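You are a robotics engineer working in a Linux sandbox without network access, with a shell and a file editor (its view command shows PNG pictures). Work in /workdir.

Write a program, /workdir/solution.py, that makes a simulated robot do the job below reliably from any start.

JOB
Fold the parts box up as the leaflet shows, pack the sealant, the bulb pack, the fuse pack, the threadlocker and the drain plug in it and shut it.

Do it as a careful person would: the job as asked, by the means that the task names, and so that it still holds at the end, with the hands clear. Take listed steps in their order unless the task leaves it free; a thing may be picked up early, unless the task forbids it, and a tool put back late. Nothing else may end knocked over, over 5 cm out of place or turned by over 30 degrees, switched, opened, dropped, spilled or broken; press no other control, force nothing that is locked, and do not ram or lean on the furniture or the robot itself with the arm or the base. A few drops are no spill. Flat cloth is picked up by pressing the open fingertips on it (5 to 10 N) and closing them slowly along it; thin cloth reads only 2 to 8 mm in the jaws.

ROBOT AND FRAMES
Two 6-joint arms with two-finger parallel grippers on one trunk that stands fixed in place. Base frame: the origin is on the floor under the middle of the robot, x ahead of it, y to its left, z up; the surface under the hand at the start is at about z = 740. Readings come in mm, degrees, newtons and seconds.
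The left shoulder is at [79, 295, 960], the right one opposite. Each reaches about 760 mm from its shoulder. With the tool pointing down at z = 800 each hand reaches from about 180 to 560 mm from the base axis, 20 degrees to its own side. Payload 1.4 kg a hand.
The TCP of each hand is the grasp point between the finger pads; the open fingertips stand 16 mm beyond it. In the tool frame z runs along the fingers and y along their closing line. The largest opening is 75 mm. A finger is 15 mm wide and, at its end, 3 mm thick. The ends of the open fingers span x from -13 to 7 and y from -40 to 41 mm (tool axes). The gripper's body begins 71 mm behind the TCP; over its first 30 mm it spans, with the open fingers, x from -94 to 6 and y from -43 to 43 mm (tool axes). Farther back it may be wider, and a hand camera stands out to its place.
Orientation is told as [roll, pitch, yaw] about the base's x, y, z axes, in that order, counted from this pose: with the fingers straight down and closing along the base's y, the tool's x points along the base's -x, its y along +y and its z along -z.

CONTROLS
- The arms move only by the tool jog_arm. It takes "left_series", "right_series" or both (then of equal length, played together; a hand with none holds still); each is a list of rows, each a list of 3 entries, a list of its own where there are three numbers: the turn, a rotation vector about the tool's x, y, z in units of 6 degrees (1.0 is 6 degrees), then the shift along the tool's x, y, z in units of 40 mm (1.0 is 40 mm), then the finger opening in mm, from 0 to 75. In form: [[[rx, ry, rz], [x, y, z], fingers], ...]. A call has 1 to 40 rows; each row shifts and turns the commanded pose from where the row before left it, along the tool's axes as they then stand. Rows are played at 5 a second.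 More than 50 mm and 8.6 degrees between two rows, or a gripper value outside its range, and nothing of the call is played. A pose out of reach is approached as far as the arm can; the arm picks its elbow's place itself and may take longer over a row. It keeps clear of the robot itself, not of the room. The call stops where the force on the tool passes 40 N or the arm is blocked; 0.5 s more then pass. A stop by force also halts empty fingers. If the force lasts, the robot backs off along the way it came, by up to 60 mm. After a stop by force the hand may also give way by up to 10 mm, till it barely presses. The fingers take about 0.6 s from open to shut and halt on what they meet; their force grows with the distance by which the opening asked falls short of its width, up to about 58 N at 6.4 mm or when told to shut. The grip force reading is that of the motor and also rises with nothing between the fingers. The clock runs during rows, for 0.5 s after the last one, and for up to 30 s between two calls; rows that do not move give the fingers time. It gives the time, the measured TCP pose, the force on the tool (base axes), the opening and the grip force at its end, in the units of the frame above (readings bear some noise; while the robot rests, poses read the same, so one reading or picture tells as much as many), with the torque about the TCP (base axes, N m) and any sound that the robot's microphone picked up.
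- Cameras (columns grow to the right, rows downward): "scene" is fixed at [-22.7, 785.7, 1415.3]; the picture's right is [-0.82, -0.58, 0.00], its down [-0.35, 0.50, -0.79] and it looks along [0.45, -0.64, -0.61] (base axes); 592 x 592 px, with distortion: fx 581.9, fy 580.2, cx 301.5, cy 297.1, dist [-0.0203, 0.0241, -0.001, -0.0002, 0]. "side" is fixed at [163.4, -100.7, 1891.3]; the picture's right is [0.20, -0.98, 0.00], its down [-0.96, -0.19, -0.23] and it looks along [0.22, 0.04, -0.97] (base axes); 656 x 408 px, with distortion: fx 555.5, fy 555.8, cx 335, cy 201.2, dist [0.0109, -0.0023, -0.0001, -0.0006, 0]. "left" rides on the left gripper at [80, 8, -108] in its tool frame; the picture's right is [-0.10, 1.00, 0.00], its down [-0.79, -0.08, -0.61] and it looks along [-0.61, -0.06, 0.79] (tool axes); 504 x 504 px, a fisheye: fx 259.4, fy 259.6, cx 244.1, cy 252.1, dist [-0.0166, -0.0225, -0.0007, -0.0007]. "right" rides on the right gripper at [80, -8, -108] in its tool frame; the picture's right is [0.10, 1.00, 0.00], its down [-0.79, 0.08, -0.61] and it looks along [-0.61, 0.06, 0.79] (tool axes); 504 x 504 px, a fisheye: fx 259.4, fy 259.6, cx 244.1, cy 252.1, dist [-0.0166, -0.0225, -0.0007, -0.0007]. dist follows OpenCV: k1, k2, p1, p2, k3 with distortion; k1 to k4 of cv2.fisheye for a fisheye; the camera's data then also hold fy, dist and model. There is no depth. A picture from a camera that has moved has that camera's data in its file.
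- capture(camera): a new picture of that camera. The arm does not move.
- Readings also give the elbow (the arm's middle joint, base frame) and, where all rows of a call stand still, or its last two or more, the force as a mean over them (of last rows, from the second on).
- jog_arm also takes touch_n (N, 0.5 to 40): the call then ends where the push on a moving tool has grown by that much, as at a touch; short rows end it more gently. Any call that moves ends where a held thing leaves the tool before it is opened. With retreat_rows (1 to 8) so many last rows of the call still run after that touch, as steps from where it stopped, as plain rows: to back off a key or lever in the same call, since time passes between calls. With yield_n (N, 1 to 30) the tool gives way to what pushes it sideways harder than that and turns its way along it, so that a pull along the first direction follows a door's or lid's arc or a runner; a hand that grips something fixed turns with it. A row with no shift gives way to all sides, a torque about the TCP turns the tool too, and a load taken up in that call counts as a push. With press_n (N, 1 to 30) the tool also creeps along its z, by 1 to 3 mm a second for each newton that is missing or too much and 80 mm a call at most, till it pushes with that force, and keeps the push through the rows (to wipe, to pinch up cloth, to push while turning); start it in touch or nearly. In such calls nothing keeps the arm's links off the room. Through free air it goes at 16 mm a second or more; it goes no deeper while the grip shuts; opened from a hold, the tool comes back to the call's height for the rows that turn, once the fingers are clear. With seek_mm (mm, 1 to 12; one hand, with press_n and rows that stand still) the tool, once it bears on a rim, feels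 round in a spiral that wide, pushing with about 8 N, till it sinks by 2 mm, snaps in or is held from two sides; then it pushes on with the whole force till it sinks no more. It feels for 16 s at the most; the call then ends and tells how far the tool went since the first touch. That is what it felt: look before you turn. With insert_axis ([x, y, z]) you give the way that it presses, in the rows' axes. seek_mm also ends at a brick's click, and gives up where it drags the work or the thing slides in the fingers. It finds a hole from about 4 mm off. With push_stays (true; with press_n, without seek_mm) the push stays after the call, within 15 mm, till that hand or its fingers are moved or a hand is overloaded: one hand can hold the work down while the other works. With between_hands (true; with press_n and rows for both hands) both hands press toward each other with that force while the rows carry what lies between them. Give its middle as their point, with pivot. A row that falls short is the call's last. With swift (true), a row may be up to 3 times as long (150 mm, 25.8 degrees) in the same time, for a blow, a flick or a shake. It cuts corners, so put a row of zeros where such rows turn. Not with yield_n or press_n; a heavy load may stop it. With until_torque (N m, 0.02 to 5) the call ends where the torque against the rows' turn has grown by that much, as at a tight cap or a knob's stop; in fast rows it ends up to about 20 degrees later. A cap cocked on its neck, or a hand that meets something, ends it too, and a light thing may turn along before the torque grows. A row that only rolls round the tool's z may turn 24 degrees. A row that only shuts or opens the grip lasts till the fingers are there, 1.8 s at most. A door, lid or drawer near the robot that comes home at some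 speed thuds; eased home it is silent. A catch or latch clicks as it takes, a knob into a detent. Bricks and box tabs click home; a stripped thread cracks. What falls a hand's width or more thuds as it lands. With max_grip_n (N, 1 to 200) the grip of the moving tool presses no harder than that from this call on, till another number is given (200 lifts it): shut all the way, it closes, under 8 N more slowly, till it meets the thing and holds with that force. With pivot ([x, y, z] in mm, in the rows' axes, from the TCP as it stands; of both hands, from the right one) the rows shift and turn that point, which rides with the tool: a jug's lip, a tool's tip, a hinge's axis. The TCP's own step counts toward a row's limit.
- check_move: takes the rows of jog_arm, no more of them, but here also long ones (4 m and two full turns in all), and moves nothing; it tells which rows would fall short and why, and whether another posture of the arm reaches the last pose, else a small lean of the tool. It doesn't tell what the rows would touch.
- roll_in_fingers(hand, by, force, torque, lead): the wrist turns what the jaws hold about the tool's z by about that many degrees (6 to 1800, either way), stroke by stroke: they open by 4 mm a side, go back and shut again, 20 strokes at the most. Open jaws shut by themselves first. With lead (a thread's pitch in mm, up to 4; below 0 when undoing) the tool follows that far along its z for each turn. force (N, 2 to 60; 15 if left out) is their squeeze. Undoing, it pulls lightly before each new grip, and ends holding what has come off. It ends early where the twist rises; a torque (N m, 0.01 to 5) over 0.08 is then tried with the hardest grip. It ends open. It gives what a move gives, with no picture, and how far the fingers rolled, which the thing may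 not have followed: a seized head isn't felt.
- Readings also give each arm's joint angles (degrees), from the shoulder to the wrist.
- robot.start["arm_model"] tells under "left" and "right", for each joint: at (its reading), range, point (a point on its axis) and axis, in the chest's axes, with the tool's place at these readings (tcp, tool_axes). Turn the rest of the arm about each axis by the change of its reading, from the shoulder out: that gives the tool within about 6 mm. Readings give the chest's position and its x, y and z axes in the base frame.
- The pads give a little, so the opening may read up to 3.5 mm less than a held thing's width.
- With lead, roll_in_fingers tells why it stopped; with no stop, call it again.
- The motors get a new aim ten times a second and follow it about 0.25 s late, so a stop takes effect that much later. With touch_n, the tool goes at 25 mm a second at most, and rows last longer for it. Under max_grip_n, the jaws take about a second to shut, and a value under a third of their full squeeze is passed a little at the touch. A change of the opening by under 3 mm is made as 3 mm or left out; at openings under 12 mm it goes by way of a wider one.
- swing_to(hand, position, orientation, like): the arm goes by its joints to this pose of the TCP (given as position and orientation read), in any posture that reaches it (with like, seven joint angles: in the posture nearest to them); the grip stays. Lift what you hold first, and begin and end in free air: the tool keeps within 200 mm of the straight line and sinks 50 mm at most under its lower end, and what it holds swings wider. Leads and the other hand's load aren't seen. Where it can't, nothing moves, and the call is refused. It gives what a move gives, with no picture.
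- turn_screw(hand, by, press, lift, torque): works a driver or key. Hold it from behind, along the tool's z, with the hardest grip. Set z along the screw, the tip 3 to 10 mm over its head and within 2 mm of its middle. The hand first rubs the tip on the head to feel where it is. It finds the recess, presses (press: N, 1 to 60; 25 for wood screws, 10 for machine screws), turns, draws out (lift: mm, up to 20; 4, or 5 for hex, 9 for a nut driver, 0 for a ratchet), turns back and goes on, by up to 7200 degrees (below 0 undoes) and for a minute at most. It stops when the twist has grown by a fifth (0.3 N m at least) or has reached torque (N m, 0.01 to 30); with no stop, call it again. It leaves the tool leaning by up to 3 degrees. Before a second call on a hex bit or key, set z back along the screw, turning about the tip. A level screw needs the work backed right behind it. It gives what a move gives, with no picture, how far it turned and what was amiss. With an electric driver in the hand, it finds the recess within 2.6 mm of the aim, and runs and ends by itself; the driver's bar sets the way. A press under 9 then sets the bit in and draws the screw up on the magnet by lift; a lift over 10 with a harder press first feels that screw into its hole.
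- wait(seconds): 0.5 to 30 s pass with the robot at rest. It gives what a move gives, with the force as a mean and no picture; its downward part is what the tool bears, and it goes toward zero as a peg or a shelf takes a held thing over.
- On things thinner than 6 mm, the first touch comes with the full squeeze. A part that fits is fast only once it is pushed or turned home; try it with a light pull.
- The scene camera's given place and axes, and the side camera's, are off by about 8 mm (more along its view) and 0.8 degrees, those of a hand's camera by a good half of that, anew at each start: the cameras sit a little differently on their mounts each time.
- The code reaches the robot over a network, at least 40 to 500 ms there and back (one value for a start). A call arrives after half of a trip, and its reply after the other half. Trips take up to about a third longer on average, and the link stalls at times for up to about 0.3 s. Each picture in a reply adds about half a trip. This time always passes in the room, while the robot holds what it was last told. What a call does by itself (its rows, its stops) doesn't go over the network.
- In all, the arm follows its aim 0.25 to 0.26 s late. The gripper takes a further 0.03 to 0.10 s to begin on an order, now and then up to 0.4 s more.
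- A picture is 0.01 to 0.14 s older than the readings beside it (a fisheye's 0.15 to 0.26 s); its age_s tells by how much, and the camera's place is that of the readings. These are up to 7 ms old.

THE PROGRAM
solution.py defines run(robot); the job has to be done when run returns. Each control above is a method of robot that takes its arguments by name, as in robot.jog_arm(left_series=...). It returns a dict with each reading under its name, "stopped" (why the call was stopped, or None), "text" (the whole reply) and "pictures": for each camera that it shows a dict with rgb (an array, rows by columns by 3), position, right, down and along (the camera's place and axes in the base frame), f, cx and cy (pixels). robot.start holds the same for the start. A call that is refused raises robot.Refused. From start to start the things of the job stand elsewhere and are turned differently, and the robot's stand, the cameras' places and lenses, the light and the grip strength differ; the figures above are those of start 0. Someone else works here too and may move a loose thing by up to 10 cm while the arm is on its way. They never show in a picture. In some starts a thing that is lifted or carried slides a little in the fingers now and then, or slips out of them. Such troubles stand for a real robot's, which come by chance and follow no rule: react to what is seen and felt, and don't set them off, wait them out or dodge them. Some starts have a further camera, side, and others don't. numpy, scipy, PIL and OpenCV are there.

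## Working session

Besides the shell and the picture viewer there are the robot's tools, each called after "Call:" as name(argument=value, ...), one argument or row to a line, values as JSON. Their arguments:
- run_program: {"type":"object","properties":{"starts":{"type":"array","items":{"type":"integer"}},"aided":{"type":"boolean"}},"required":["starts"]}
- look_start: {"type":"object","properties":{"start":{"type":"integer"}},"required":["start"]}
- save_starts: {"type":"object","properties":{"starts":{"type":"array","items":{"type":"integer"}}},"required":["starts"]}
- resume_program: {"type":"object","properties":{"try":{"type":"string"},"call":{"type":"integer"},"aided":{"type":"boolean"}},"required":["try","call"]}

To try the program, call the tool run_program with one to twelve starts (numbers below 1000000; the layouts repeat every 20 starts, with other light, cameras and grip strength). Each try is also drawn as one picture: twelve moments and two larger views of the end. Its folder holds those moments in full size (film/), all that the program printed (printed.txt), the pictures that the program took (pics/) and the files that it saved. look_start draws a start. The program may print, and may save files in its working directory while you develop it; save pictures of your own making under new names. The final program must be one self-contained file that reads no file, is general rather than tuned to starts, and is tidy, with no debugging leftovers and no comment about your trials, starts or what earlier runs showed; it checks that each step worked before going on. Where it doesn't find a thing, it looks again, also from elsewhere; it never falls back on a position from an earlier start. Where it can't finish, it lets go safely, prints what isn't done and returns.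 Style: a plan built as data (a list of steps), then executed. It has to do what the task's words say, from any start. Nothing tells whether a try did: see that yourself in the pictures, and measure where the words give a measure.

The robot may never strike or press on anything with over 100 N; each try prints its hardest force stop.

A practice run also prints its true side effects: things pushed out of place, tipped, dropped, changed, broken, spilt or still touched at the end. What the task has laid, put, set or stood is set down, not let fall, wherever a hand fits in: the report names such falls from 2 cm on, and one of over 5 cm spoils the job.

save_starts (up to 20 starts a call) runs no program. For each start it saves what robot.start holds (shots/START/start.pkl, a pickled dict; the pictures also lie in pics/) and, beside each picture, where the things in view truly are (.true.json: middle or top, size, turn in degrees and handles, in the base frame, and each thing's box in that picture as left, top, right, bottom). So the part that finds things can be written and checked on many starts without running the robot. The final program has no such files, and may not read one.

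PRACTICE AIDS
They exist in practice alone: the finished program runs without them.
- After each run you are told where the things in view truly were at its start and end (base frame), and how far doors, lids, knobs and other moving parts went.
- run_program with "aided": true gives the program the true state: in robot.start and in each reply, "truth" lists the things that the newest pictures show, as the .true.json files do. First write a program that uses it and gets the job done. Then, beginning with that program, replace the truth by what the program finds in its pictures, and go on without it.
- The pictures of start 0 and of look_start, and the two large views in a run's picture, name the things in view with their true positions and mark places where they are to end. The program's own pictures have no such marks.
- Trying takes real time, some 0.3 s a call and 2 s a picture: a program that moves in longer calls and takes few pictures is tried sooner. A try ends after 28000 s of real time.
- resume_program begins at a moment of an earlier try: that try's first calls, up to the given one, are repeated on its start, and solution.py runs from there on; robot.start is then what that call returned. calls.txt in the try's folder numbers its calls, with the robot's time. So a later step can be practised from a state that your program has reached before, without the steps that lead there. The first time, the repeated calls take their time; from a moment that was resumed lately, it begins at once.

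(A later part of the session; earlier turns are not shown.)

View /workdir/v/m.png

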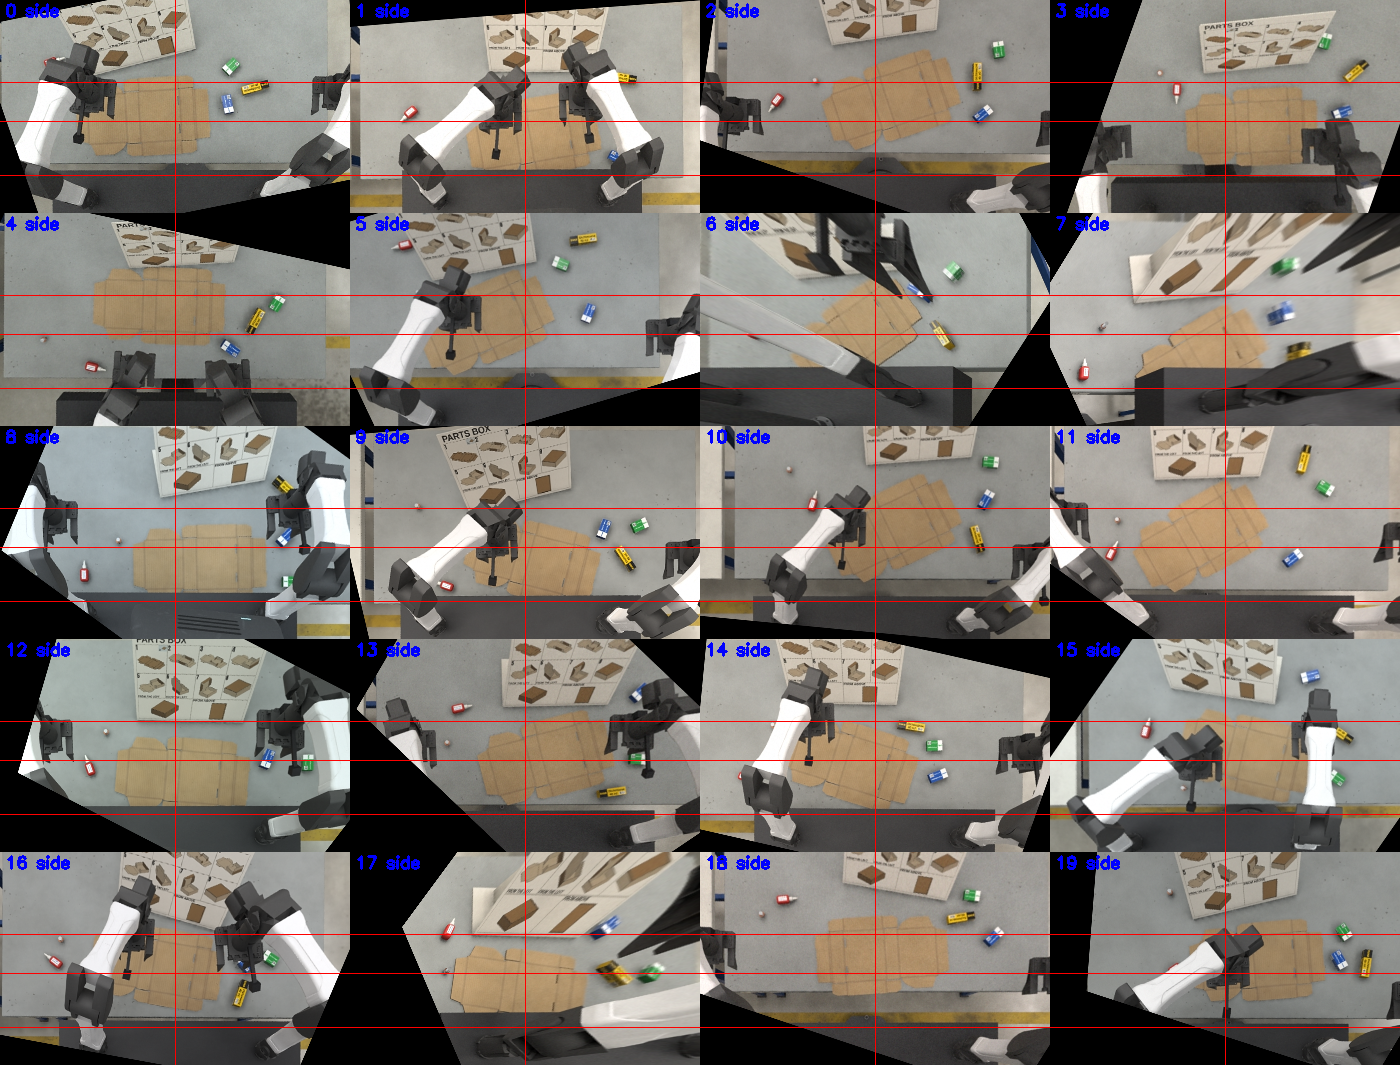

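```bash
mkdir -p /workdir/src; cd /workdir/src; cat > p1_geometry.py <<'E'
import math
from collections import namedtuple

import cv2
import numpy as np
from scipy.optimize import least_squares
from scipy.spatial.transform import Rotation

# ---------------------------------------------------------------- geometry (mm, degrees, newtons)

X, Y, Z = np.eye(3)
MIRROR = np.diag([1.0, -1.0, 1.0, 1.0])
FINGERS_DOWN = np.diag([-1.0, 1.0, -1.0])
TABLE = 740.0


class Trouble(Exception):
    """A step could not be done as it was meant."""


def vec(*values):
    return np.array(values, float)


def norm(v):
    return float(np.linalg.norm(v))


def cos_sin(angle):
    return math.cos(math.radians(angle)), math.sin(math.radians(angle))


def rx(angle):
    c, s = cos_sin(angle)
    return np.array([[1, 0, 0], [0, c, -s], [0, s, c]])


def ry(angle):
    c, s = cos_sin(angle)
    return np.array([[c, 0, s], [0, 1, 0], [-s, 0, c]])


def rz(angle):
    c, s = cos_sin(angle)
    return np.array([[c, -s, 0], [s, c, 0], [0, 0, 1]])


def turn(rotation_vector):
    return cv2.Rodrigues(np.radians(np.asarray(rotation_vector, float)))[0]


def turn_of(matrix):
    return Rotation.from_matrix(matrix).as_rotvec(degrees=True)


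def frame(rotation=None, origin=(0, 0, 0)):
    T = np.eye(4)
    if rotation is not None:
        T[:3, :3] = rotation
    T[:3, 3] = origin
    return T


def inverse(T):
    return frame(T[:3, :3].T, -T[:3, :3].T @ T[:3, 3])


def apply(T, points):
    return np.asarray(points, float) @ T[:3, :3].T + T[:3, 3]


def about(point, axis, angle):
    """The turn about a line."""
    R = turn(np.asarray(axis, float) * angle)
    return frame(R, point - R @ point)


def shifted(T, shift):
    return frame(origin=shift) @ T


def heading(T):
    return math.degrees(math.atan2(T[1, 0], T[0, 0]))


def wrapped(angle, period=360.0):
    return (angle + period / 2) % period - period / 2


def fingertip(finger=0, opening=0.0):
    """The inner edge of one finger's end (finger +1 or -1) in the tool frame; 0 is between them."""
    return vec(1, finger * opening / 2, 16)


def hand_pose(point, yaw=0.0, pitch=0.0, roll=0.0, at=fingertip()):
    """The pose that puts the tool's point `at` on `point`.

    Pitch leans the hand to its camera's side; roll points the fingers toward the tool's +y.
    """
    R = rz(yaw) @ ry(-pitch) @ rx(roll) @ FINGERS_DOWN
    return frame(R, np.asarray(point, float) - R @ at)


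def between(A, B, count, at=np.zeros(3)):
    """Poses from A (left out) to B, along which the tool's point `at` goes straight."""
    rotation = turn_of(A[:3, :3].T @ B[:3, :3])
    a, b = apply(A, at), apply(B, at)
    poses = []
    for k in range(1, count + 1):
        R = A[:3, :3] @ turn(rotation * k / count)
        poses.append(frame(R, a + (b - a) * k / count - R @ at))
    return poses


def steps_between(A, B, shift, rotation):
    far = norm(A[:3, 3] - B[:3, 3]) / shift
    turned = norm(turn_of(A[:3, :3].T @ B[:3, :3])) / rotation
    return max(1, math.ceil(max(far, turned)))


# ---------------------------------------------------------------- the arms' build

SIDE = {"left": 1, "right": -1}
JOINT_RANGE = np.array([[-148, 173], [-88, 118], [2, 175], [-88, 88], [2, 178], [-118, 118.0]])
UPPER_ARM, FOREARM, ELBOW_BEND, WRIST, HAND, HAND_OFFSET = 264.0, 252.24, 13.76, 74.0, 166.3, 44.0
JOINT_STIFFNESS = vec(80, 80, 80, 12, 12, 10)       # N m per radian
CHEST_PLATE = (vec(-200, -430, 800), vec(150, 430, 850))


def arm_chain(side, q):
    """The tool's pose, the joints' places from the shoulder out, and the wrist link's axes."""
    swing = rz(-side * q[0])
    shoulder = vec(60, 300 * side, 960) + 20 * swing[:, 0]
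    elbow = shoulder + UPPER_ARM * (swing @ ry(q[1]))[:, 2]
    wrist = elbow + FOREARM * (swing @ ry(q[1] + q[2] - ELBOW_BEND))[:, 2]
    link = swing @ ry(q[1] + q[2] + q[3])
    cuff = wrist + WRIST * link[:, 2]
    R = link @ rx(-side * (q[4] - 90)) @ rz(-side * q[5])
    return frame(R, cuff + R @ vec(HAND_OFFSET, 0, HAND)), (shoulder, elbow, wrist, cuff), link


def forward(side, q):
    return arm_chain(side, q)[0]


def joints_for(side, T):
    """The joint angles for a tool pose, and how far they stay from their ends (below 0: too far)."""
    R = T[:3, :3]
    cuff = T[:3, 3] - R @ vec(HAND_OFFSET, 0, HAND) - vec(60, 300 * side, 960)
    swing = math.degrees(math.atan2(cuff[1], cuff[0]))
    local = rz(-swing) @ R
    aside = math.degrees(math.asin(min(1.0, max(-1.0, local[1, 2]))))
    pitch = math.degrees(math.atan2(local[0, 2], local[2, 2])) % 360
    rest = (ry(pitch) @ rx(-aside)).T @ local
    c, s = cos_sin(pitch)
    out, up = math.hypot(cuff[0], cuff[1]) - 20 - WRIST * s, cuff[2] - WRIST * c
    bend = (out * out + up * up - UPPER_ARM ** 2 - FOREARM ** 2) / (2 * UPPER_ARM * FOREARM)
    bend = math.acos(min(1.0, max(-1.0, bend)))
    lift = math.degrees(math.atan2(out, up)
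                        - math.atan2(FOREARM * math.sin(bend), UPPER_ARM + FOREARM * math.cos(bend)))
    elbow = math.degrees(bend) + ELBOW_BEND
    q = vec(-side * swing, lift, elbow, pitch - lift - elbow, 90 + side * aside, -side * heading(rest))
    stretch = math.degrees(bend) - 15 - max(0.0, math.hypot(out, up) - UPPER_ARM - FOREARM)
    return q, min((q - JOINT_RANGE[:, 0]).min(), (JOINT_RANGE[:, 1] - q).min(), stretch)


def jacobian(side, q, at):
    """How the tool's point `at` moves with each joint, in metres per radian."""
    here = apply(forward(side, q), at)
    moved = [apply(forward(side, q + 1e-3 * step), at) for step in np.eye(6)]
    return (np.array(moved) - here).T / (1000 * math.radians(1e-3))


def beads(a, b, count, radius):
    return np.c_[np.linspace(a, b, count), np.full(count, radius)]


FINGER_BALLS = np.array([[1, 1, 12, 4], [-3, 3, 2, 7], [-1, 6, -16, 8], [-22, 6, -16, 9], [-5, 13, -38, 13],
                         [-30, 13, -40, 13], [-55, 13, -48, 10], [-82, 13, -55, 11.0]])
BODY_BALLS = np.vstack([[[x, y, -70, 15] for x in (-7, -44, -81) for y in (-33, 0, 33)], [[-82, 0, -98, 17]],
                        beads((-44, 0, -105), (-44, 0, -165), 3, 30), beads((0, 0, -123), (60, 7, -123), 4, 8),
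                        [[88, 8, -120, 20]]])
FINGER_BALL_COUNT = 2 * len(FINGER_BALLS)
HAND_BALL_COUNT = FINGER_BALL_COUNT + len(BODY_BALLS)


def arm_balls(side, q, opening):
    """Balls (x, y, z, radius) that cover the fingers, the hand and the arm, in that order."""
    T, (shoulder, elbow, wrist, cuff), link = arm_chain(side, q)
    finger = FINGER_BALLS + vec(0, opening / 2, 0, 0)
    hand = np.vstack([finger, finger * vec(1, -1, 1, 1), BODY_BALLS * vec(1, side, 1, 1)])
    hand[:, :3] = apply(T, hand[:, :3])
    crook = elbow - 60 * (rz(-side * q[0]) @ ry(q[1] + q[2]))[:, 0]
    housings = [[*(wrist + link @ vec(-40, 0, 35)), 30], [*(wrist + 35 * link[:, 2]), 28],
                [*(cuff - 50 * link[:, 0]), 32], [*(cuff - 72 * link[:, 0]), 32]]
    return np.vstack([hand, housings, beads(crook, wrist, 7, 30), beads(shoulder, elbow, 6, 36)[2:]])


def gap_to_balls(balls, others):
    apart = np.linalg.norm(balls[:, None, :3] - others[None, :, :3], axis=2)
    return float((apart - balls[:, None, 3] - others[None, :, 3]).min())


def gap_to_block(balls, low, high, pose=None):
    centres = balls[:, :3] if pose is None else apply(inverse(pose), balls[:, :3])
    outside = np.maximum(0, np.maximum(low - centres, centres - high))
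    return float((np.linalg.norm(outside, axis=1) - balls[:, 3]).min())


E
cat > p2_box.py <<'E'
# ---------------------------------------------------------------- the parts box
# Its frame lies on the table under the middle of the floor panel, with y toward the lid and x away
# from the robot. The frame is a mirrored one where the lid lies to the robot's right.

CARD = 2.8
Panel = namedtuple("Panel", "parent hinge outward length outline")


def both_halves(half):
    return half + [(-x, y) for x, y in reversed(half)]


def make_panels():
    panels = {}

    def add(name, parent, hinge, outward, length, outline):
        panels[name] = Panel(parent, vec(*hinge, CARD / 2), outward, length, np.array(outline, float))

    add("floor", None, (0, 0), Y, 0, both_halves([(101.5, -81.5), (101.5, 81.6)]))
    add("front wall", "floor", (0, -81.5), -Y, 52.9, both_halves([(102.7, -81.5), (102.7, -134.4)]))
    add("wall top", "front wall", (0, -134.4), -Y, 6.9, both_halves([(99.4, -134.4), (99.4, -141.3)]))
    add("inner wall", "wall top", (0, -141.3), -Y, 50.9, both_halves(
        [(99.4, -141.3), (95.5, -192.2), (71.5, -192.2), (71.5, -195.2), (38.5, -195.2), (38.5, -192.2)]))
    add("back wall", "floor", (0, 81.6), Y, 53.0, both_halves([(101.8, 81.6), (101.8, 134.6)]))
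    add("lid", "back wall", (0, 134.6), Y, 153.9, both_halves([(97.9, 134.6), (97.9, 288.0)]))
    add("flap", "lid", (0, 288.5), Y, 44.8, both_halves([(93.3, 288.5), (81.1, 333.3)]))
    for name, s in (("far", 1), ("near", -1)):
        add(f"{name} side", "floor", (101.5 * s, 0), X * s, 53.4,
            [(101.5 * s, -78.5), (154.9 * s, -78.5), (154.9 * s, 78.5), (101.5 * s, 78.5)])
        for end, e in (("front", -1), ("back", 1)):
            ear = [(104.8, 78.2), (153.1, 78.2), (153.1, 119), (143, 138.2), (104.8, 138.2)]
            add(f"{name} {end} ear", f"{name} side", (129 * s, 78.2 * e), Y * e, 60.0,
                [(x * s, y * e) for x, y in ear])
        wing = [(97, 141.2), (105.4, 142.9), (115.9, 149.5), (125.5, 160), (134.8, 175), (142.9, 190.9),
                (142.9, 265), (98.8, 282.1), (97, 282.1)]
        add(f"{name} wing", "lid", (97 * s, 228), X * s, 45.9, [(x * s, y) for x, y in wing])
    return panels


PANELS = make_panels()
HINGED = [name for name in PANELS if name != "floor"]


def fold_axis(name):
    return np.cross(PANELS[name].outward, Z)


def panel_frames(angles):
    """For each panel, the move from its place in the flat blank to its place at these fold angles."""
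    frames = {"floor": np.eye(4)}
    for name in HINGED:
        panel = PANELS[name]
        frames[name] = frames[panel.parent] @ about(panel.hinge, fold_axis(name), angles[name])
    return frames


def inside_outline(points, outline):
    """Which of the points (n, 2) lie within the outline."""
    a, b = outline, np.roll(outline, -1, axis=0)
    x, y = points[:, :1], points[:, 1:2]
    rise = np.where(b[:, 1] == a[:, 1], 1e-9, b[:, 1] - a[:, 1])
    crossed = ((a[:, 1] > y) != (b[:, 1] > y)) & (x < a[:, 0] + (y - a[:, 1]) * (b[:, 0] - a[:, 0]) / rise)
    return crossed.sum(axis=1) % 2 == 1


def gaps_to_panel(balls, name, pose):
    """Each ball's distance from one panel whose flat place is moved by `pose`."""
    local = apply(inverse(pose), balls[:, :3])
    a = PANELS[name].outline
    edge = np.roll(a, -1, axis=0) - a
    offset = local[:, None, :2] - a
    along = np.clip((offset * edge).sum(axis=2) / (edge * edge).sum(axis=1), 0, 1)
    beside = np.linalg.norm(offset - along[..., None] * edge, axis=2).min(axis=1)
    beside[inside_outline(local[:, :2], a)] = 0
    return np.hypot(beside, np.maximum(0, abs(local[:, 2] - CARD / 2) - CARD / 2)) - balls[:, 3]


class Box:
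    """What is known of the parts box: its frame and the angle of each crease."""

    def __init__(self, pose):
        self.pose = pose
        self.angles = dict.fromkeys(HINGED, 0.0)

    @property
    def mirrored(self):
        return np.linalg.det(self.pose[:3, :3]) < 0

    def frames(self):
        return {name: self.pose @ T for name, T in panel_frames(self.angles).items()}

    def tool_pose(self, local):
        """A hand's pose in the box's frame, told in the base frame."""
        return self.pose @ local @ (MIRROR if self.mirrored else np.eye(4))

    def gap(self, balls):
        return min(gaps_to_panel(balls, name, T).min() for name, T in self.frames().items())


E
cat > p4_motion.py <<'E'
# ---------------------------------------------------------------- moving the arms

Way = namedtuple("Way", "pose opening force at", defaults=(None, (0, 0, 0), fingertip()))
Way.__doc__ = "A waypoint: the true pose, the opening, and the force to put on the work at the tool's point `at`."


def read_pose(reply, name):
    roll, pitch, yaw = reply[name + "_orientation"]
    return frame(rz(yaw) @ ry(pitch) @ rx(roll) @ FINGERS_DOWN, reply[name + "_position"])


class Arm:
    """One arm. Its joints are soft, so each command is set off for friction and for the force wanted."""

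    def __init__(self, name, reply):
        self.name, self.side = name, SIDE[name]
        self.offsets = np.zeros(6)                      # true joint angles less the read ones
        self.mount = np.eye(4)                          # true camera pose in the reported one
        self.friction = vec(0.25, 0.65, 0.6, 0.45, 0.5, 0.35)
        self.heading = np.zeros(6)                      # which way each joint last went
        self.lean = np.zeros(6)                         # joint set-off that makes the force
        self.opening = 75.0
        self.note(reply)
        self.sent = read_pose(reply, name)
        self.aim = self.pose

    def note(self, reply):
        self.read = joints_for(self.side, read_pose(reply, self.name))[0]
        self.force = np.array(reply[self.name + "_contact_force"])
        self.width = reply[self.name + "_grip_width"]

    @property
    def pose(self):
        return forward(self.side, self.read + self.offsets)

    def balls(self):
        return arm_balls(self.side, self.read + self.offsets, self.width)

    def joints(self, pose):
        q, margin = joints_for(self.side, pose)
        if margin < 0.5:
            raise Trouble(f"the {self.name} arm does not reach {np.round(pose[:3, 3])}")
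        return q

    def rows(self, ways, step, rotation):
        """The jog rows along the waypoints; the arm's aim moves on to the last one."""
        aim, lean, opening, heading, sent = self.aim, self.lean, self.opening, self.heading, self.sent
        previous, rows = joints_for(self.side, aim)[0] + lean, []
        for way in ways:
            torque = jacobian(self.side, self.joints(way.pose), way.at).T @ np.asarray(way.force, float)
            new_lean = np.degrees(torque / JOINT_STIFFNESS)
            new_opening = opening if way.opening is None else way.opening
            count = max(steps_between(aim, way.pose, step, rotation), math.ceil(abs(new_lean - lean).max() / 2.5))
            for k, pose in enumerate(between(aim, way.pose, count, way.at), 1):
                q = self.joints(pose) + lean + (new_lean - lean) * k / count
                heading = np.clip(heading + (q - previous) / 0.15, -1, 1)
                previous = q
                command = np.clip(q - self.offsets + heading * self.friction, *(JOINT_RANGE + (1, -1)).T)
                command[2] = max(command[2], ELBOW_BEND + 12)
                target = forward(self.side, command)
                fingers = opening + (new_opening - opening) * k / count
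                for part in between(sent, target, steps_between(sent, target, 48, 8.3)):
                    move = inverse(sent) @ part
                    rows.append([(turn_of(move[:3, :3]) / 6).tolist(), (move[:3, 3] / 40).tolist(), float(fingers)])
                    sent = part
            aim, lean, opening = way.pose, new_lean, new_opening
        self.aim, self.lean, self.opening, self.heading, self.sent = aim, lean, opening, heading, sent
        return rows


class Hands:
    """Both arms and the link to the robot."""

    def __init__(self, robot):
        self.robot = robot
        self.arms = {name: Arm(name, robot.start) for name in SIDE}
        self.heard = ""

    def other(self, arm):
        return self.arms["left" if arm.name == "right" else "right"]

    def note(self, reply):
        for arm in self.arms.values():
            arm.note(reply)
        self.heard += str(reply.get("sound") or "")

    def move(self, paths, step=8.0, rotation=5.0, still=0, **options):
        """Takes each arm along its waypoints, `step` mm a row, then stands for `still` rows."""
        rows = {arm: arm.rows(ways, step, rotation) for arm, ways in paths.items()}
        count = max(map(len, rows.values())) + still
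        for arm, series in rows.items():
            series += [[[0, 0, 0], [0, 0, 0], float(arm.opening)]] * (count - len(series))
        for first in range(0, count, 40):
            series = {arm.name + "_series": rows[arm][first:first + 40] for arm in rows}
            reply = self.robot.jog_arm(**series, **options)
            self.note(reply)
            short = [key for key in reply if "out of reach" in key]
            if reply["stopped"] or short:
                for arm in rows:
                    arm.sent, arm.aim = read_pose(reply, arm.name), arm.pose
                    arm.lean, arm.heading = np.zeros(6), np.zeros(6)
                raise Trouble(f"a move was cut short: {reply['stopped'] or reply[short[0]]}")
E
cd /workdir; grep -n -i -A3 "sound\|heard\|click" runs/016_start0/calls.txt | head; python3 - <<'E'
import pickle
l=pickle.load(open('/workdir/runs/020_start0/log.pkl','rb'))
for i in (4,6,14,16): print(l[i][2]['text'][:1500]);print(list(l[i][2]))
E
```

```text
clock: 9.1
left_position: [353.7, 374.8, 755.3]
left_orientation: [-2.8, -0.4, 6.5]
left_contact_force: [0.9, 0.3, 21.0]
left_moment: [-0.05, 0.15, -0.02]
left_grip_width: 47.0
left_finger_force: 10.1
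left_joint angles: [-14.6, 34.8, 0.0, 114.8, 30.4, 87.2, -8.2]
left_elbow: [225.0, 343.2, 1177.1]
right_position: [346.3, -498.1, 951.7]
right_orientation: [-0.9, -0.2, -0.2]
right_contact_force: [1.0, -0.6, -0.2]
right_moment: [-0.01, 0.0, 0.02]
right_grip_width: 75.1
right_finger_force: 0.0
right_joint angles: [-30.7, 24.7, 0.0, 80.8, 73.9, 90.6, -30.5]
right_elbow: [171.8, -367.1, 1200.0]
left joints allow a turn about the tool's z of: [110.0, -130.0]
chest position: [-0.1, -0.3, 960.0]
chest axes: [[1.0, 0.0, 0.0002], [0.0, 1.0, 0.0002], [-0.0002, -0.0002, 1.0]]
['stopped', 'text', 'clock', 'left_position', 'left_orientation', 'left_contact_force', 'left_moment', 'left_grip_width', 'left_finger_force', 'left_joint angles', 'left_elbow', 'right_position', 'right_orientation', 'right_contact_force', 'right_moment', 'right_grip_width', 'right_finger_force', 'right_joint angles', 'right_elbow', "left joints allow a turn about the tool's z of", 'chest position', 'chest axes', 'truth', 'pictures']
clock: 12.4
left_position: [355.0, 355.8, 758.4]
left_orientation: [19.2, -1.8, 7.1]
left_contact_force: [-2.5, 0.6, 17.5]
left_moment: [-0.15, 0.0, -0.02]
left_grip_width: 20.8
left_finger_force: 0.1
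left_joint angles: [-1.1, 34.8, 0.0, 116.4, 29.1, 109.2, 6.3]
left_elbow: [230.9, 303.1, 1177.0]
right_position: [346.3, -498.2, 951.6]
right_orientation: [-0.9, -0.2, -0.2]
right_contact_force: [0.5, 0.8, 0.2]
right_moment: [0.0, -0.02, 0.04]
right_grip_width: 75.1
right_finger_force: 0.0
right_joint angles: [-30.7, 24.7, 0.0, 80.8, 73.9, 90.6, -30.5]
right_elbow: [171.8, -367.1, 1200.0]
left joints allow a turn about the tool's z of: [130.0, -110.0]
chest position: [-0.1, -0.3, 960.0]
chest axes: [[1.0, 0.0, 0.0002], [0.0, 1.0, 0.0002], [-0.0002, -0.0002, 1.0]]
['stopped', 'text', 'clock', 'left_position', 'left_orientation', 'left_contact_force', 'left_moment', 'left_grip_width', 'left_finger_force', 'left_joint angles', 'left_elbow', 'right_position', 'right_orientation', 'right_contact_force', 'right_moment', 'right_grip_width', 'right_finger_force', 'right_joint angles', 'right_elbow', "left joints allow a turn about the tool's z of", 'chest position', 'chest axes', 'truth', 'pictures']
clock: 24.0
left_position: [353.6, 372.5, 755.3]
left_orientation: [-3.0, -0.3, 6.3]
left_contact_force: [1.1, 1.6, 21.0]
left_moment: [-0.33, 0.07, -0.01]
left_grip_width: 41.6
left_finger_force: 12.8
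left_joint angles: [-14.3, 34.9, 0.0, 114.8, 30.5, 87.0, -8.1]
left_elbow: [225.9, 342.3, 1176.8]
right_position: [346.3, -498.1, 951.7]
right_orientation: [-0.9, -0.2, -0.2]
right_contact_force: [0.4, 0.3, 0.7]
right_moment: [0.02, -0.01, 0.0]
right_grip_width: 75.1
right_finger_force: 0.2
right_joint angles: [-30.7, 24.7, 0.0, 80.8, 73.9, 90.6, -30.5]
right_elbow: [171.9, -366.9, 1199.9]
left joints allow a turn about the tool's z of: [110.0, -130.0]
chest position: [-0.1, -0.3, 960.0]
chest axes: [[1.0, 0.0, 0.0002], [0.0, 1.0, 0.0002], [-0.0002, -0.0002, 1.0]]
['stopped', 'text', 'clock', 'left_position', 'left_orientation', 'left_contact_force', 'left_moment', 'left_grip_width', 'left_finger_force', 'left_joint angles', 'left_elbow', 'right_position', 'right_orientation', 'right_contact_force', 'right_moment', 'right_grip_width', 'right_finger_force', 'right_joint angles', 'right_elbow', "left joints allow a turn about the tool's z of", 'chest position', 'chest axes', 'truth', 'pictures']
clock: 26.6
left_position: [354.4, 355.6, 763.9]
left_orientation: [29.1, -2.3, 6.5]
left_contact_force: [-3.2, 1.8, 19.3]
left_moment: [-0.49, -0.04, -0.01]
left_grip_width: 41.6
left_finger_force: 11.3
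left_joint angles: [3.4, 36.5, 0.0, 115.2, 31.5, 119.0, 11.3]
left_elbow: [237.1, 289.0, 1172.0]
right_position: [346.3, -498.2, 951.7]
right_orientation: [-0.9, -0.2, -0.2]
right_contact_force: [0.1, 0.3, -0.2]
right_moment: [-0.02, 0.0, 0.0]
right_grip_width: 75.1
right_finger_force: 0.1
right_joint angles: [-30.7, 24.7, 0.0, 80.8, 73.9, 90.6, -30.5]
right_elbow: [171.9, -366.9, 1199.9]
left joints allow a turn about the tool's z of: [140.0, -100.0]
chest position: [-0.1, -0.3, 960.0]
chest axes: [[1.0, 0.0, 0.0002], [0.0, 1.0, 0.0002], [-0.0002, -0.0002, 1.0]]
['stopped', 'text', 'clock', 'left_position', 'left_orientation', 'left_contact_force', 'left_moment', 'left_grip_width', 'left_finger_force', 'left_joint angles', 'left_elbow', 'right_position', 'right_orientation', 'right_contact_force', 'right_moment', 'right_grip_width', 'right_finger_force', 'right_joint angles', 'right_elbow', "left joints allow a turn about the tool's z of", 'chest position', 'chest axes', 'truth', 'pictures']
```

```bash
cd /workdir/src; cat > p5_bench.py <<'E'
# ---------------------------------------------------------------- the work place

class Bench:
    """The hands together with what is known of the things round them."""

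    def __init__(self, robot):
        self.hands = Hands(robot)
        self.arms = self.hands.arms
        self.box = None
        self.blocks = []                                # (low, high, pose) of things to keep off
        self.random = np.random.default_rng(1)

    def room(self, arm, q, opening):
        """How much more room than needed the arm has: to the other arm, the chest, the table and the rest."""
        balls = arm_balls(arm.side, q, opening)
        hand = balls[:HAND_BALL_COUNT + 4]
        lowest = (hand[:, 2] - hand[:, 3]).min() - TABLE
        gaps = [gap_to_balls(balls, self.hands.other(arm).balls()) - 28, gap_to_block(balls, *CHEST_PLATE) - 22,
                lowest - 30, self.box.gap(hand) - 22 if self.box and lowest < 290 else 99]
        return vec(*gaps, min([gap_to_block(balls, *block) for block in self.blocks], default=99) - 22)

    def route(self, arm, goal, opening):
        """Joint angles that lead to the goal without touching anything."""
        start = joints_for(arm.side, arm.aim)[0]
        need = np.minimum(0, np.minimum(self.room(arm, start, opening), self.room(arm, goal, opening)) - 3)

        def line(a, b):
            return np.linspace(a, b, int(abs(a - b).max() / 3.5) + 2)[1:]

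        def free(a, b):
            return all((self.room(arm, q, opening) >= need).all() and joints_for(arm.side, forward(arm.side, q))[1] > 0.5
                       for q in self.random.permutation(line(a, b)))

        def drawn_off(q, reach):
            shift = self.random.normal(vec(0, 0.3 * arm.side, 0.7) * reach, 0.4 * reach)
            drawn, margin = joints_for(arm.side, shifted(forward(arm.side, q), shift))
            return drawn if margin > 1 and free(q, drawn) else q

        if free(start, goal):
            return line(start, goal)
        for attempt in range(120):
            first, last = (drawn_off(q, 50 + 2 * attempt) for q in (start, goal))
            if free(first, last):
                return np.vstack([line(start, first), line(first, last), line(last, goal)])
        raise Trouble(f"the {arm.name} arm has no free way to {np.round(forward(arm.side, goal)[:3, 3])}")

    def travel(self, arm, way):
        """A quick move through free air."""
        opening = arm.opening if way.opening is None else way.opening
        route = self.route(arm, arm.joints(way.pose), max(opening, arm.opening))
        ways = [Way(forward(arm.side, q), way.opening) for q in route]
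        self.hands.move({arm: ways}, step=45, rotation=8)

    def move(self, arm, *ways, **options):
        self.hands.move({arm: ways}, **options)


E
cat > p6_fold.py <<'E'
# ---------------------------------------------------------------- folding

class Folder:
    """The hand movements that fold the box. Poses are told in the box's frame."""

    def __init__(self, bench):
        self.bench, self.box = bench, bench.box
        names = ("left", "right") if self.box.mirrored else ("right", "left")
        self.front, self.back = (bench.arms[name] for name in names)

    def way(self, pose, opening=None, force=(0, 0, 0), at=fingertip()):
        flip = vec(1, -1, 1) if self.box.mirrored else 1
        return Way(self.box.tool_pose(pose), opening, self.box.pose[:3, :3] @ np.asarray(force, float), at * flip)

    def yaw_of(self, arm):
        """The yaw at which the fingers close across the box, with the camera on the arm's own side."""
        return 90 if arm is self.front else -90

    def raise_hand(self, arm, height):
        """Takes off any force, then lifts the fingertips straight up to that height."""
        rise = TABLE + height - apply(arm.aim, fingertip())[2]
        self.bench.move(arm, Way(arm.aim), Way(shifted(arm.aim, Z * max(0, rise))), step=20)

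    def hold(self, arm, x, y, pitch=40, above=75):
        """Presses the card on the table with the fingertips."""
        def at_height(z, force=0):
            return self.way(hand_pose((x, y, z), self.yaw_of(arm), pitch, at=vec(7, 0, 16)), 24, (0, 0, -force), vec(7, 0, 16))

        self.bench.travel(arm, at_height(above))
        self.bench.move(arm, at_height(12), step=20)
        self.bench.move(arm, at_height(2), at_height(2, 22), step=4)

    def break_crease(self, arm, name, along, yaw, pitch=0, angle=45, reach=None):
        """Lifts a flat panel: one fingertip presses behind the crease, the other takes its edge, and the hand rolls."""
        panel = PANELS[name]
        out, axis = panel.outward, fold_axis(name)
        span = (reach or panel.length) + 8
        inner = -np.sign(rz(yaw)[:, 1] @ out)
        point = panel.hinge + abs(axis) * along - 8 * out + Z * (CARD / 2 - 1)

        def rolled(by, opening, height=0, force=0, command=None):
            at = fingertip(inner, opening) + vec(6 * (pitch > 0), 0, 0)
            pose = about(point, axis, by - 3.5) @ hand_pose(point, yaw, pitch, at=at)
            return self.way(shifted(pose, Z * height), opening if command is None else command, (0, 0, -force), at)

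        wide, tight = min(75, span + 7), span - 3
        self.bench.travel(arm, rolled(0, wide, 50))
        self.bench.move(arm, rolled(0, wide, 9), step=20)
        self.bench.move(arm, rolled(0, wide), rolled(0, wide, force=24), step=4)
        self.bench.move(arm, rolled(0, tight, force=24, command=0), still=4, max_grip_n=14)
        self.bench.move(arm, *(rolled(by, tight, force=24, command=0) for by in np.arange(6, angle + 1, 6)), step=12, rotation=6.5)
        self.bench.move(arm, rolled(angle, wide, force=12), rolled(angle, wide), rolled(angle - 10, wide, 50), step=15, max_grip_n=200)

    def fold_over(self, arm, name, along, yaw, pitch, lean, peak):
        """Takes a raised panel by its edge and folds it over, as far as `peak`."""
        panel, start = PANELS[name], self.box.angles[name]
        out, axis, length = panel.outward, fold_axis(name), panel.length
        hinge = panel.hinge + abs(axis) * along
        outer = np.sign(rz(yaw)[:, 1] @ out)
        at = fingertip(outer, 56) + vec(6, 0, 0)
        radius = length - 15

        def tip(u, z, tilt, push=0, angle=0):
            point = hinge + u * out + z * Z
            c, s = cos_sin(angle)
            return self.way(about(point, axis, -tilt) @ hand_pose(point, yaw, pitch, at=at), 56, push * (c * Z - s * out), at)

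        c, s = cos_sin(start)
        depth = min(length * s - 4, 15)
        clear = length * c + 9
        self.bench.travel(arm, tip(clear, length * s + 35, lean))
        self.bench.move(arm, tip(clear, length * s - depth, lean), step=15)
        ways = []
        for angle in np.arange(start, 90, 8):
            c, s = cos_sin(angle)
            share = (angle - start) / (90 - start)
            ways.append(tip(length * c - 9 + 9 * share, length * s - depth - (15 - depth) * share, lean, 2 + 2 * share, 90))
        for angle in np.linspace(90, peak, 9):
            c, s = cos_sin(angle)
            ways.append(tip(radius * c + 1.4 * s, radius * s - 1.4 * c, lean, 4 + (angle - 90) / 30, angle))
        self.bench.move(arm, *ways, step=8, still=2)
        self.peek(arm, name)
        back = [tip(radius * cos_sin(angle)[0] + 2, radius * cos_sin(angle)[1] + 2, lean) for angle in np.arange(peak - 15, 75, -15)]
        self.bench.move(arm, *back, tip(14, radius, lean), tip(14, length + 25, lean), step=14)

    def peek(self, arm, *names):
        pass
E
cd ../dev; cat > mk.py <<'E'
import glob
def source(): return ''.join(open(f).read() for f in sorted(glob.glob('/workdir/src/p*.py')))
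E
cat > lib.py <<'E'
import sys,pickle,json,os
sys.path.insert(0,'/workdir/dev')
import mk
open('/tmp/all_%d.py'%os.getpid(),'w').write(mk.source())
exec(compile(mk.source(),'/tmp/all_%d.py'%os.getpid(),'exec'))
np.set_printoptions(precision=1,suppress=True,linewidth=200)
TN={'left side':'near side','right side':'far side','left front ear':'near front ear','right front ear':'far front ear','left back ear':'near back ear','right back ear':'far back ear','left lid wing':'near wing','right lid wing':'far wing','lid flap':'flap'}
def short(n): return ''.join(w[0] for w in n.split()).upper() if ' ' in n else n
CAL0={'left':(vec(0.09,0.68,-0.27,0.5,0.47,-3.48),vec(0.79,-2.75,-4.99,-0.04,-0.21,0.06)),
      'right':(vec(0.49,-0.1,0.82,-1.41,1.29,2.83),vec(2.04,3.91,1.78,0.05,0.04,0.1))}
class Tap:
    """logs every call"""
    def __init__(s,r): s.r=r;s.start=r.start;s.Refused=r.Refused;s.log=[('start',None,r.start)];s.extra=None
    def __getattr__(s,n):
        def f(**k):
            r=getattr(s.r,n)(**k);s.log.append((n,dict(k,extra=s.extra() if s.extra else None),r))
            if r.get('sound'): print('   SOUND',len(s.log)-1,r['sound'])
            return r
        return f
    def save(s):
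        if not hasattr(s.r,'fake'): pickle.dump(s.log,open('log.pkl','wb'))
def truth_into(box,truth,pose=True):
    got={}
    for t in truth:
        if t['name']=='parts box' and pose:
            box.pose=frame(rz(t['yaw']),[*t['centre'][:2],740])
            if abs(t['yaw'])>90: box.pose=box.pose@np.diag([-1.,1,1,1])
        if 'now' in t:
            n=t['name'][10:];n=TN.get(n,n)
            if box.mirrored: n=n.replace('near','@').replace('far','near').replace('@','far')
            got[n]=t['now']
    return got
class Fake:
    fake=True
    class Refused(Exception): pass
    def __init__(s,i):
        s.start=pickle.load(open(f'/workdir/shots/{i}/start.pkl','rb'));s.T={h:read_pose(s.start,h) for h in SIDE};s.g={h:75 for h in SIDE};s.t=0
    def rep(s):
        r={'stopped':None,'text':'','clock':s.t,'pictures':s.start['pictures'],'truth':[]}
        for h in SIDE: r.update({h+'_position':s.T[h][:3,3],h+'_orientation':Rotation.from_matrix(s.T[h][:3,:3]@FINGERS_DOWN).as_euler('xyz',degrees=True),h+'_contact_force':[0,0,0],h+'_grip_width':s.g[h],h+'_finger_force':0})
        return r
    def jog_arm(s,**k):
        for h in SIDE:
            for t,p,g in k.get(h+'_series',[]): s.T[h]=s.T[h]@frame(turn(np.array(t)*6),np.array(p)*40);s.g[h]=g
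        s.t+=.9+.2*len(k.get('left_series') or k['right_series'])
        return s.rep()
    def capture(s,camera): return s.rep()
    def wait(s,seconds): return s.rep()
def checked(bench):
    """offline: wanted poses stand for the true ones; prints tight places"""
    H=bench.hands;mv=H.move;import traceback
    def move(paths,*a,**k):
        for arm,ways in paths.items():
            o=H.other(arm);ob=arm_balls(o.side,joints_for(o.side,o.aim)[0],o.opening);A=arm.aim;g=arm.opening;worst={}
            for w in ways:
                g=g if w.opening is None else w.opening
                for T in between(A,w.pose,steps_between(A,w.pose,20,8),w.at):
                    q,m=joints_for(arm.side,T);b=arm_balls(arm.side,q,g);body=b[FINGER_BALL_COUNT:]
                    for key,v,lim in (('arm',gap_to_balls(b,ob),18),('plate',gap_to_block(b,*CHEST_PLATE),16),('table',(body[:,2]-body[:,3]).min()-740,12),('box',bench.box.gap(body[:20]),6),('joint',m,4)):
                        if v<lim and v<worst.get(key,(99,))[0]: worst[key]=(round(v),q.round().astype(int).tolist() if key=='joint' else '')
                A=w.pose
            if worst:
                fr=[f for f in traceback.extract_stack() if f.name not in('move','travel','<module>','f')][-1]
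                print('  tight',arm.name,fr.name,fr.lineno,worst)
        mv(paths,*a,**k)
        for arm in H.arms.values(): arm.read=joints_for(arm.side,arm.aim)[0]-arm.offsets
    H.move=move
E
cat > proto.py <<'E'
from lib import *
class F(Folder):
    def setup(s,tap): s.tap=tap;s.fake=hasattr(tap.r,'fake')
    def see(s,*cams,pose=True,keep=True,**guess):
        got={}
        for c in cams:
            c={'f':s.front.name,'b':s.back.name}.get(c,c);r=s.tap.capture(camera=c);got.update(truth_into(s.box,r['truth'],pose))
        if keep: s.box.angles.update({n:guess[short(n)] for n in HINGED if short(n) in guess});s.box.angles.update(got)
        if not s.fake: print(f"#{len(s.tap.log)-1}",{short(n):round(v) for n,v in got.items() if abs(v)>1},s.box.pose[:2,3],round(heading(s.box.pose)))
    def peek(s,arm,*names):
        if not s.fake: print('  peek',s.tip(arm),arm.force,arm.width,end=' ');s.see(arm.name,pose=False,keep=False)
    def tip(s,arm): return apply(inverse(s.box.pose)@arm.pose,fingertip())
    def drag(s,arm,x,y,yaw,at=(0,0)):
        b=s.bench;loc=lambda z:hand_pose((*at,z),0,0)
        b.travel(arm,s.way(loc(50),75));b.move(arm,s.way(loc(10)),step=20);b.move(arm,s.way(loc(2)),s.way(loc(2),None,(0,0,-6)),step=4)
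        old=s.box.pose;s.box.pose=frame(rz(yaw),(x,y,740))@(MIRROR if s.box.mirrored else np.eye(4))
        d=s.box.pose[:3,3]-old[:3,3];w=s.way(loc(2),None,(0,0,-6))
        b.move(arm,w._replace(force=w.force+3*d/max(norm(d),5)),step=8);s.raise_hand(arm,60)
def begin(robot,pose=None):
    tap=Tap(robot);b=Bench(tap)
    for h,a in b.arms.items(): a.offsets=CAL0[h][0];a.aim=a.pose
    b.box=Box(frame(rz(3.2),(379,64,740)) if pose is None else pose)
    f=F(b);f.setup(tap)
    if f.fake: checked(b)
    return tap,b,f
E
cat > dry.py <<'E'
import sys,runpy
from proto import *
ns=runpy.run_path('/workdir/solution.py')
for a in sys.argv[1:] or ['']:
    r=Fake(0);print('--',a)
    try: ns['run'](r,*([frame(None,(*map(float,a.split(',')),740))] if a else []))
    except Trouble as e:
        import traceback;print('TROUBLE',e,[(f.name,f.lineno) for f in traceback.extract_tb(e.__traceback__)][1:4])
    print('time',r.t)
E
cat > ../solution.py <<'E'
import sys; sys.path.insert(0,'/workdir/dev')
from proto import *
def park(f,arm):
    f.bench.travel(arm,Way(hand_pose((330,330*arm.side,940))))
def run(robot,pose=None):
    tap,b,f=begin(robot,pose);R,L=f.front,f.back
    try:
        park(f,L);park(f,R)
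        f.break_crease(R,'wall top',0,0,reach=57.8,angle=54);f.see('f',WT=10,IW=10)
        f.break_crease(R,'far side',-40,90,20);f.see('f',FS=21)
        f.break_crease(R,'near side',-40,90,20,angle=42);f.see('f',NS=21)
        f.hold(L,0,60)
        f.fold_over(R,'far side',-45,90,30,10,160);f.see('f',FS=85)
        f.fold_over(R,'near side',-45,90,30,5,160);f.see('f',NS=85)
    finally: tap.save()
E
python3 dry.py 330,-50 400,-50 ''
```

```text
-- 330,-50
  tight right break_crease 514 {'plate': (-11, '')}
  tight right break_crease 515 {'plate': (-12, '')}
  tight right break_crease 516 {'plate': (-12, '')}
  tight right break_crease 517 {'plate': (3, '')}
  tight right break_crease 518 {'plate': (13, '')}
  tight left hold 496 {'arm': (16, '')}
  tight left hold 497 {'arm': (0, '')}
  tight left hold 498 {'arm': (3, '')}
  tight right fold_over 538 {'arm': (13, '')}
  tight right fold_over 538 {'plate': (-11, '')}
  tight right fold_over 539 {'plate': (-12, '')}
  tight right fold_over 548 {'plate': (4, '')}
time 90.10000000000001
-- 400,-50
  tight right break_crease 518 {'joint': (4, [32, 70, 59, 84, 131, 45])}
  tight left hold 497 {'arm': (0, '')}
  tight left hold 498 {'arm': (3, '')}
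TROUBLE the right arm does not reach [536. -97. 817.] [('run', 13), ('fold_over', 538), ('travel', 460)]
time 59.9
-- 
  tight right break_crease 518 {'joint': (-38, [45, 92, 14, 113, 125, 54])}
TROUBLE the right arm does not reach [388. -77. 774.] [('run', 9), ('break_crease', 518), ('move', 465)]
time 13.0
```

```bash
cd /workdir/dev; cat > feas.py <<'E'
from proto import *
import itertools
class Rec:
    """records waypoints instead of moving"""
    def __init__(s,x,y,yaw=0,**ang):
        r=Fake(0);s.hands=Hands(r);s.arms=s.hands.arms;s.box=Box(frame(rz(yaw),(x,y,740)))
        s.box.angles.update({n:ang[short(n)] for n in HINGED if short(n) in ang});s.w={}
        for a in s.arms.values(): a.aim=hand_pose((330,400*a.side,1000))
        s.f=Folder(s)
    def travel(s,arm,w): arm.aim=w.pose;s.move(arm,w)
    def move(s,arm,*ways,**k):
        o=s.hands.other(arm);ob=arm_balls(o.side,joints_for(o.side,o.aim)[0],o.opening)
        for w in ways:
            g=arm.opening if w.opening is None else w.opening
            if g==0 and 'max_grip_n' in k or g==0 and arm.opening>40: g=arm.opening
            arm.opening=g
            for T in between(arm.aim,w.pose,steps_between(arm.aim,w.pose,30,15),w.at):
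                q,m=joints_for(arm.side,T);b=arm_balls(arm.side,q,g);body=b[FINGER_BALL_COUNT:]
                for key,v in (('J',m),('arm',gap_to_balls(b,ob)),('pl',gap_to_block(b,*CHEST_PLATE)),('tb',(body[:,2]-body[:,3]).min()-740),('bx',s.box.gap(body[:20]) if k.get('bx',1) else 99)):
                    if v<s.w.get(key,99): s.w[key]=v
                    if key=='J' and v==s.w['J']: s.q=q
            arm.aim=w.pose
    def score(s): return min(s.w['J']*2-8,s.w.get('arm',99)-20,s.w.get('pl',99)-16,s.w['tb']-12,s.w.get('bx',99)-6)
    def __str__(s): return ' '.join(f'{k}{v:.0f}' for k,v in s.w.items())+(f' q{s.q.round().astype(int).tolist()}' if s.w['J']<6 else '')
def search(title,fn,grid,places,top=2,**ang):
    print('==',title)
    for pl in places:
        res=[]
        for a in itertools.product(*grid):
            r=Rec(*pl,**ang);fn(r.f,*a);res.append((r.score(),a,r))
        res.sort(key=lambda t:-t[0]);print(pl,' | '.join(f'{s:.0f} {a} {r}' for s,a,r in res[:top]))
E
cat > f1.py <<'E'
from feas import *
PL=[(x,y) for y in (-60,0) for x in (340,365,390)]
H=lambda f,h:f.front if h=='R' else f.back
search('far pinch',lambda f,al,p:f.break_crease(f.front,'far side',al,90,p),[(-60,-30),(0,15,30)],PL)
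search('near pinch',lambda f,al,p:f.break_crease(f.front,'near side',al,90,p,42),[(-60,-30),(0,15,30)],PL)
search('iw pinch',lambda f,al,p:f.break_crease(f.front,'wall top',al,0,p,48,57.8),[(-20,0,20),(0,15,30)],PL)
search('far fold',lambda f,al,p,l:(f.hold(f.back,0,60),f.fold_over(f.front,'far side',al,90,p,l,160)),[(-60,),(20,30,40),(-10,0,10)],PL,FS=21)
search('near fold',lambda f,al,p,l:(f.hold(f.back,0,60),f.fold_over(f.front,'near side',al,90,p,l,160)),[(-60,),(20,30,40),(-10,0,10)],PL,NS=21)
search('flap pinch',lambda f,al,p:f.break_crease(f.back,'flap',al,0,p),[(-20,0,20),(0,15)],PL)
search('farw pinch',lambda f,al,p,yw:f.break_crease(f.back,'far wing',al,yw,p),[(10,),(0,15,30),(-90,90)],PL)
search('nearw pinch',lambda f,al,p,yw:f.break_crease(f.back,'near wing',al,yw,p,42),[(10,),(0,15,30),(-90,90)],PL)
E
python3 f1.py
```

```text
== far pinch
(340, -60) 40 (-30, 15) J33 tb52 bx49 | 40 (-60, 15) J34 tb52 bx49
(365, -60) 40 (-30, 15) J27 tb52 bx49 | 40 (-60, 15) J29 tb52 bx49
(390, -60) 36 (-60, 15) J22 tb52 bx49 | 36 (-30, 30) J31 tb48 bx45
(340, 0) 40 (-60, 15) J31 tb52 bx49 | 40 (-30, 15) J27 tb52 bx49
(365, 0) 37 (-60, 15) J22 tb52 bx49 | 36 (-30, 30) J34 tb48 bx45
(390, 0) 36 (-60, 30) J27 tb48 bx45 | 32 (-30, 30) J20 tb48 bx45
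== near pinch
(340, -60) -17 (-60, 0) J24 pl-1 tb52 bx49 | -17 (-30, 0) J22 pl-1 tb52 bx49
(365, -60) 8 (-30, 0) J17 pl24 tb52 bx49 | 8 (-60, 0) J19 pl24 tb52 bx49
(390, -60) 32 (-30, 15) J23 pl48 tb52 bx49 | 32 (-60, 15) J23 pl48 tb52 bx49
(340, 0) -17 (-60, 0) J19 pl-1 tb52 bx49 | -17 (-30, 0) J17 pl-1 tb52 bx49
(365, 0) 8 (-30, 0) J12 pl24 tb52 bx49 | 8 (-60, 0) J15 pl24 tb52 bx49
(390, 0) 32 (-60, 15) J22 pl48 tb52 bx49 | 32 (-30, 15) J21 pl48 tb52 bx49
== iw pinch
(340, -60) 36 (0, 15) J39 pl57 tb48 bx45 | 36 (20, 15) J39 pl77 tb48 bx45
(365, -60) 36 (0, 15) J39 pl82 tb48 bx45 | 36 (20, 15) J38 tb48 bx45
(390, -60) 36 (20, 15) J36 tb48 bx45 | 36 (-20, 15) J38 pl87 tb48 bx45
(340, 0) 36 (0, 15) J26 pl57 tb48 bx45 | 36 (20, 15) J25 pl77 tb48 bx45
(365, 0) 36 (-20, 15) J26 pl62 tb48 bx45 | 36 (0, 15) J25 pl82 tb48 bx45
(390, 0) 36 (-20, 15) J25 pl87 tb48 bx45 | 36 (0, 15) J23 tb48 bx45
== far fold
(340, -60) 22 (-60, 40, 0) J46 tb34 bx31 arm57 | 22 (-60, 40, 10) J34 tb34 bx31 arm57
(365, -60) 22 (-60, 40, 0) J45 tb34 bx31 arm57 | 22 (-60, 40, 10) J28 tb34 bx31 arm57
(390, -60) 22 (-60, 40, 0) J42 tb34 bx31 arm57 | 22 (-60, 40, 10) J20 tb34 bx31 arm57
(340, 0) 22 (-60, 40, 0) J46 tb34 bx31 arm57 | 22 (-60, 40, 10) J38 tb34 bx31 arm57
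(365, 0) 22 (-60, 40, 0) J51 tb34 bx31 arm57 | 22 (-60, 40, 10) J32 tb34 bx31 arm57
(390, 0) 22 (-60, 40, 0) J40 tb34 bx31 arm57 | 22 (-60, 40, 10) J15 tb34 bx31 arm57
== near fold
(340, -60) -3 (-60, 20, -10) J31 tb34 bx31 arm17 pl13 | -3 (-60, 30, -10) J25 tb34 bx31 arm34 pl13
(365, -60) 19 (-60, 40, -10) J25 tb31 bx31 arm53 pl37 | 14 (-60, 30, -10) J30 tb34 bx31 arm34 pl38
(390, -60) 22 (-60, 40, 0) J21 tb34 bx31 arm57 pl54 | 19 (-60, 40, -10) J31 tb31 bx31 arm53 pl62
(340, 0) -3 (-60, 20, -10) J41 tb34 bx31 arm17 pl13 | -3 (-60, 30, -10) J33 tb34 bx31 arm34 pl13
(365, 0) 19 (-60, 40, -10) J30 tb31 bx31 arm53 pl37 | 14 (-60, 30, -10) J37 tb34 bx31 arm34 pl38
(390, 0) 22 (-60, 40, 0) J27 tb34 bx31 arm57 pl54 | 21 (-60, 40, 10) J20 tb34 bx31 pl37 arm57
== flap pinch
(340, -60) 38 (0, 15) J39 pl57 tb50 bx47 | 38 (20, 15) J44 pl77 tb50 bx47
(365, -60) 38 (0, 15) J45 pl82 tb50 bx47 | 38 (-20, 15) J40 pl62 tb50 bx47
(390, -60) 38 (20, 15) J45 tb50 bx47 | 38 (0, 15) J45 tb50 bx47
(340, 0) 38 (20, 15) J43 pl77 tb50 bx47 | 38 (0, 15) J38 pl57 tb50 bx47
(365, 0) 38 (0, 15) J44 pl82 tb50 bx47 | 38 (-20, 15) J40 pl62 tb50 bx47
(390, 0) 38 (-20, 15) J44 pl87 tb50 bx47 | 38 (20, 15) J44 tb50 bx47
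== farw pinch
(340, -60) 38 (10, 15, -90) J32 tb50 bx47 | 37 (10, 0, -90) J30 tb49 bx47
(365, -60) 38 (10, 15, -90) J32 tb50 bx47 | 37 (10, 0, -90) J26 tb49 bx47
(390, -60) 38 (10, 15, -90) J27 tb50 bx47 | 34 (10, 30, -90) J32 tb46 bx43
(340, 0) 38 (10, 15, -90) J28 tb50 bx47 | 37 (10, 0, -90) J33 tb49 bx47
(365, 0) 38 (10, 15, -90) J32 tb50 bx47 | 37 (10, 0, 90) J25 tb49 bx47
(390, 0) 38 (10, 15, -90) J27 tb50 bx47 | 37 (10, 0, -90) J24 tb49 bx47
== nearw pinch
(340, -60) -5 (10, 0, -90) J26 pl11 tb49 bx47 | -6 (10, 15, -90) J18 pl10 tb50 bx47
(365, -60) 20 (10, 0, -90) J21 pl36 tb49 bx47 | 19 (10, 15, -90) J23 pl35 tb50 bx47
(390, -60) 36 (10, 15, -90) J22 pl60 tb50 bx47 | 34 (10, 30, -90) J21 pl60 tb46 bx43
(340, 0) -5 (10, 0, -90) J18 pl11 tb49 bx47 | -5 (10, 0, 90) J11 pl11 tb49 bx47
(365, 0) 20 (10, 0, -90) J23 pl36 tb49 bx47 | 20 (10, 0, 90) J16 pl36 tb49 bx47
(390, 0) 34 (10, 15, -90) J21 pl60 tb50 bx47 | 34 (10, 30, -90) J21 pl60 tb46 bx43
```

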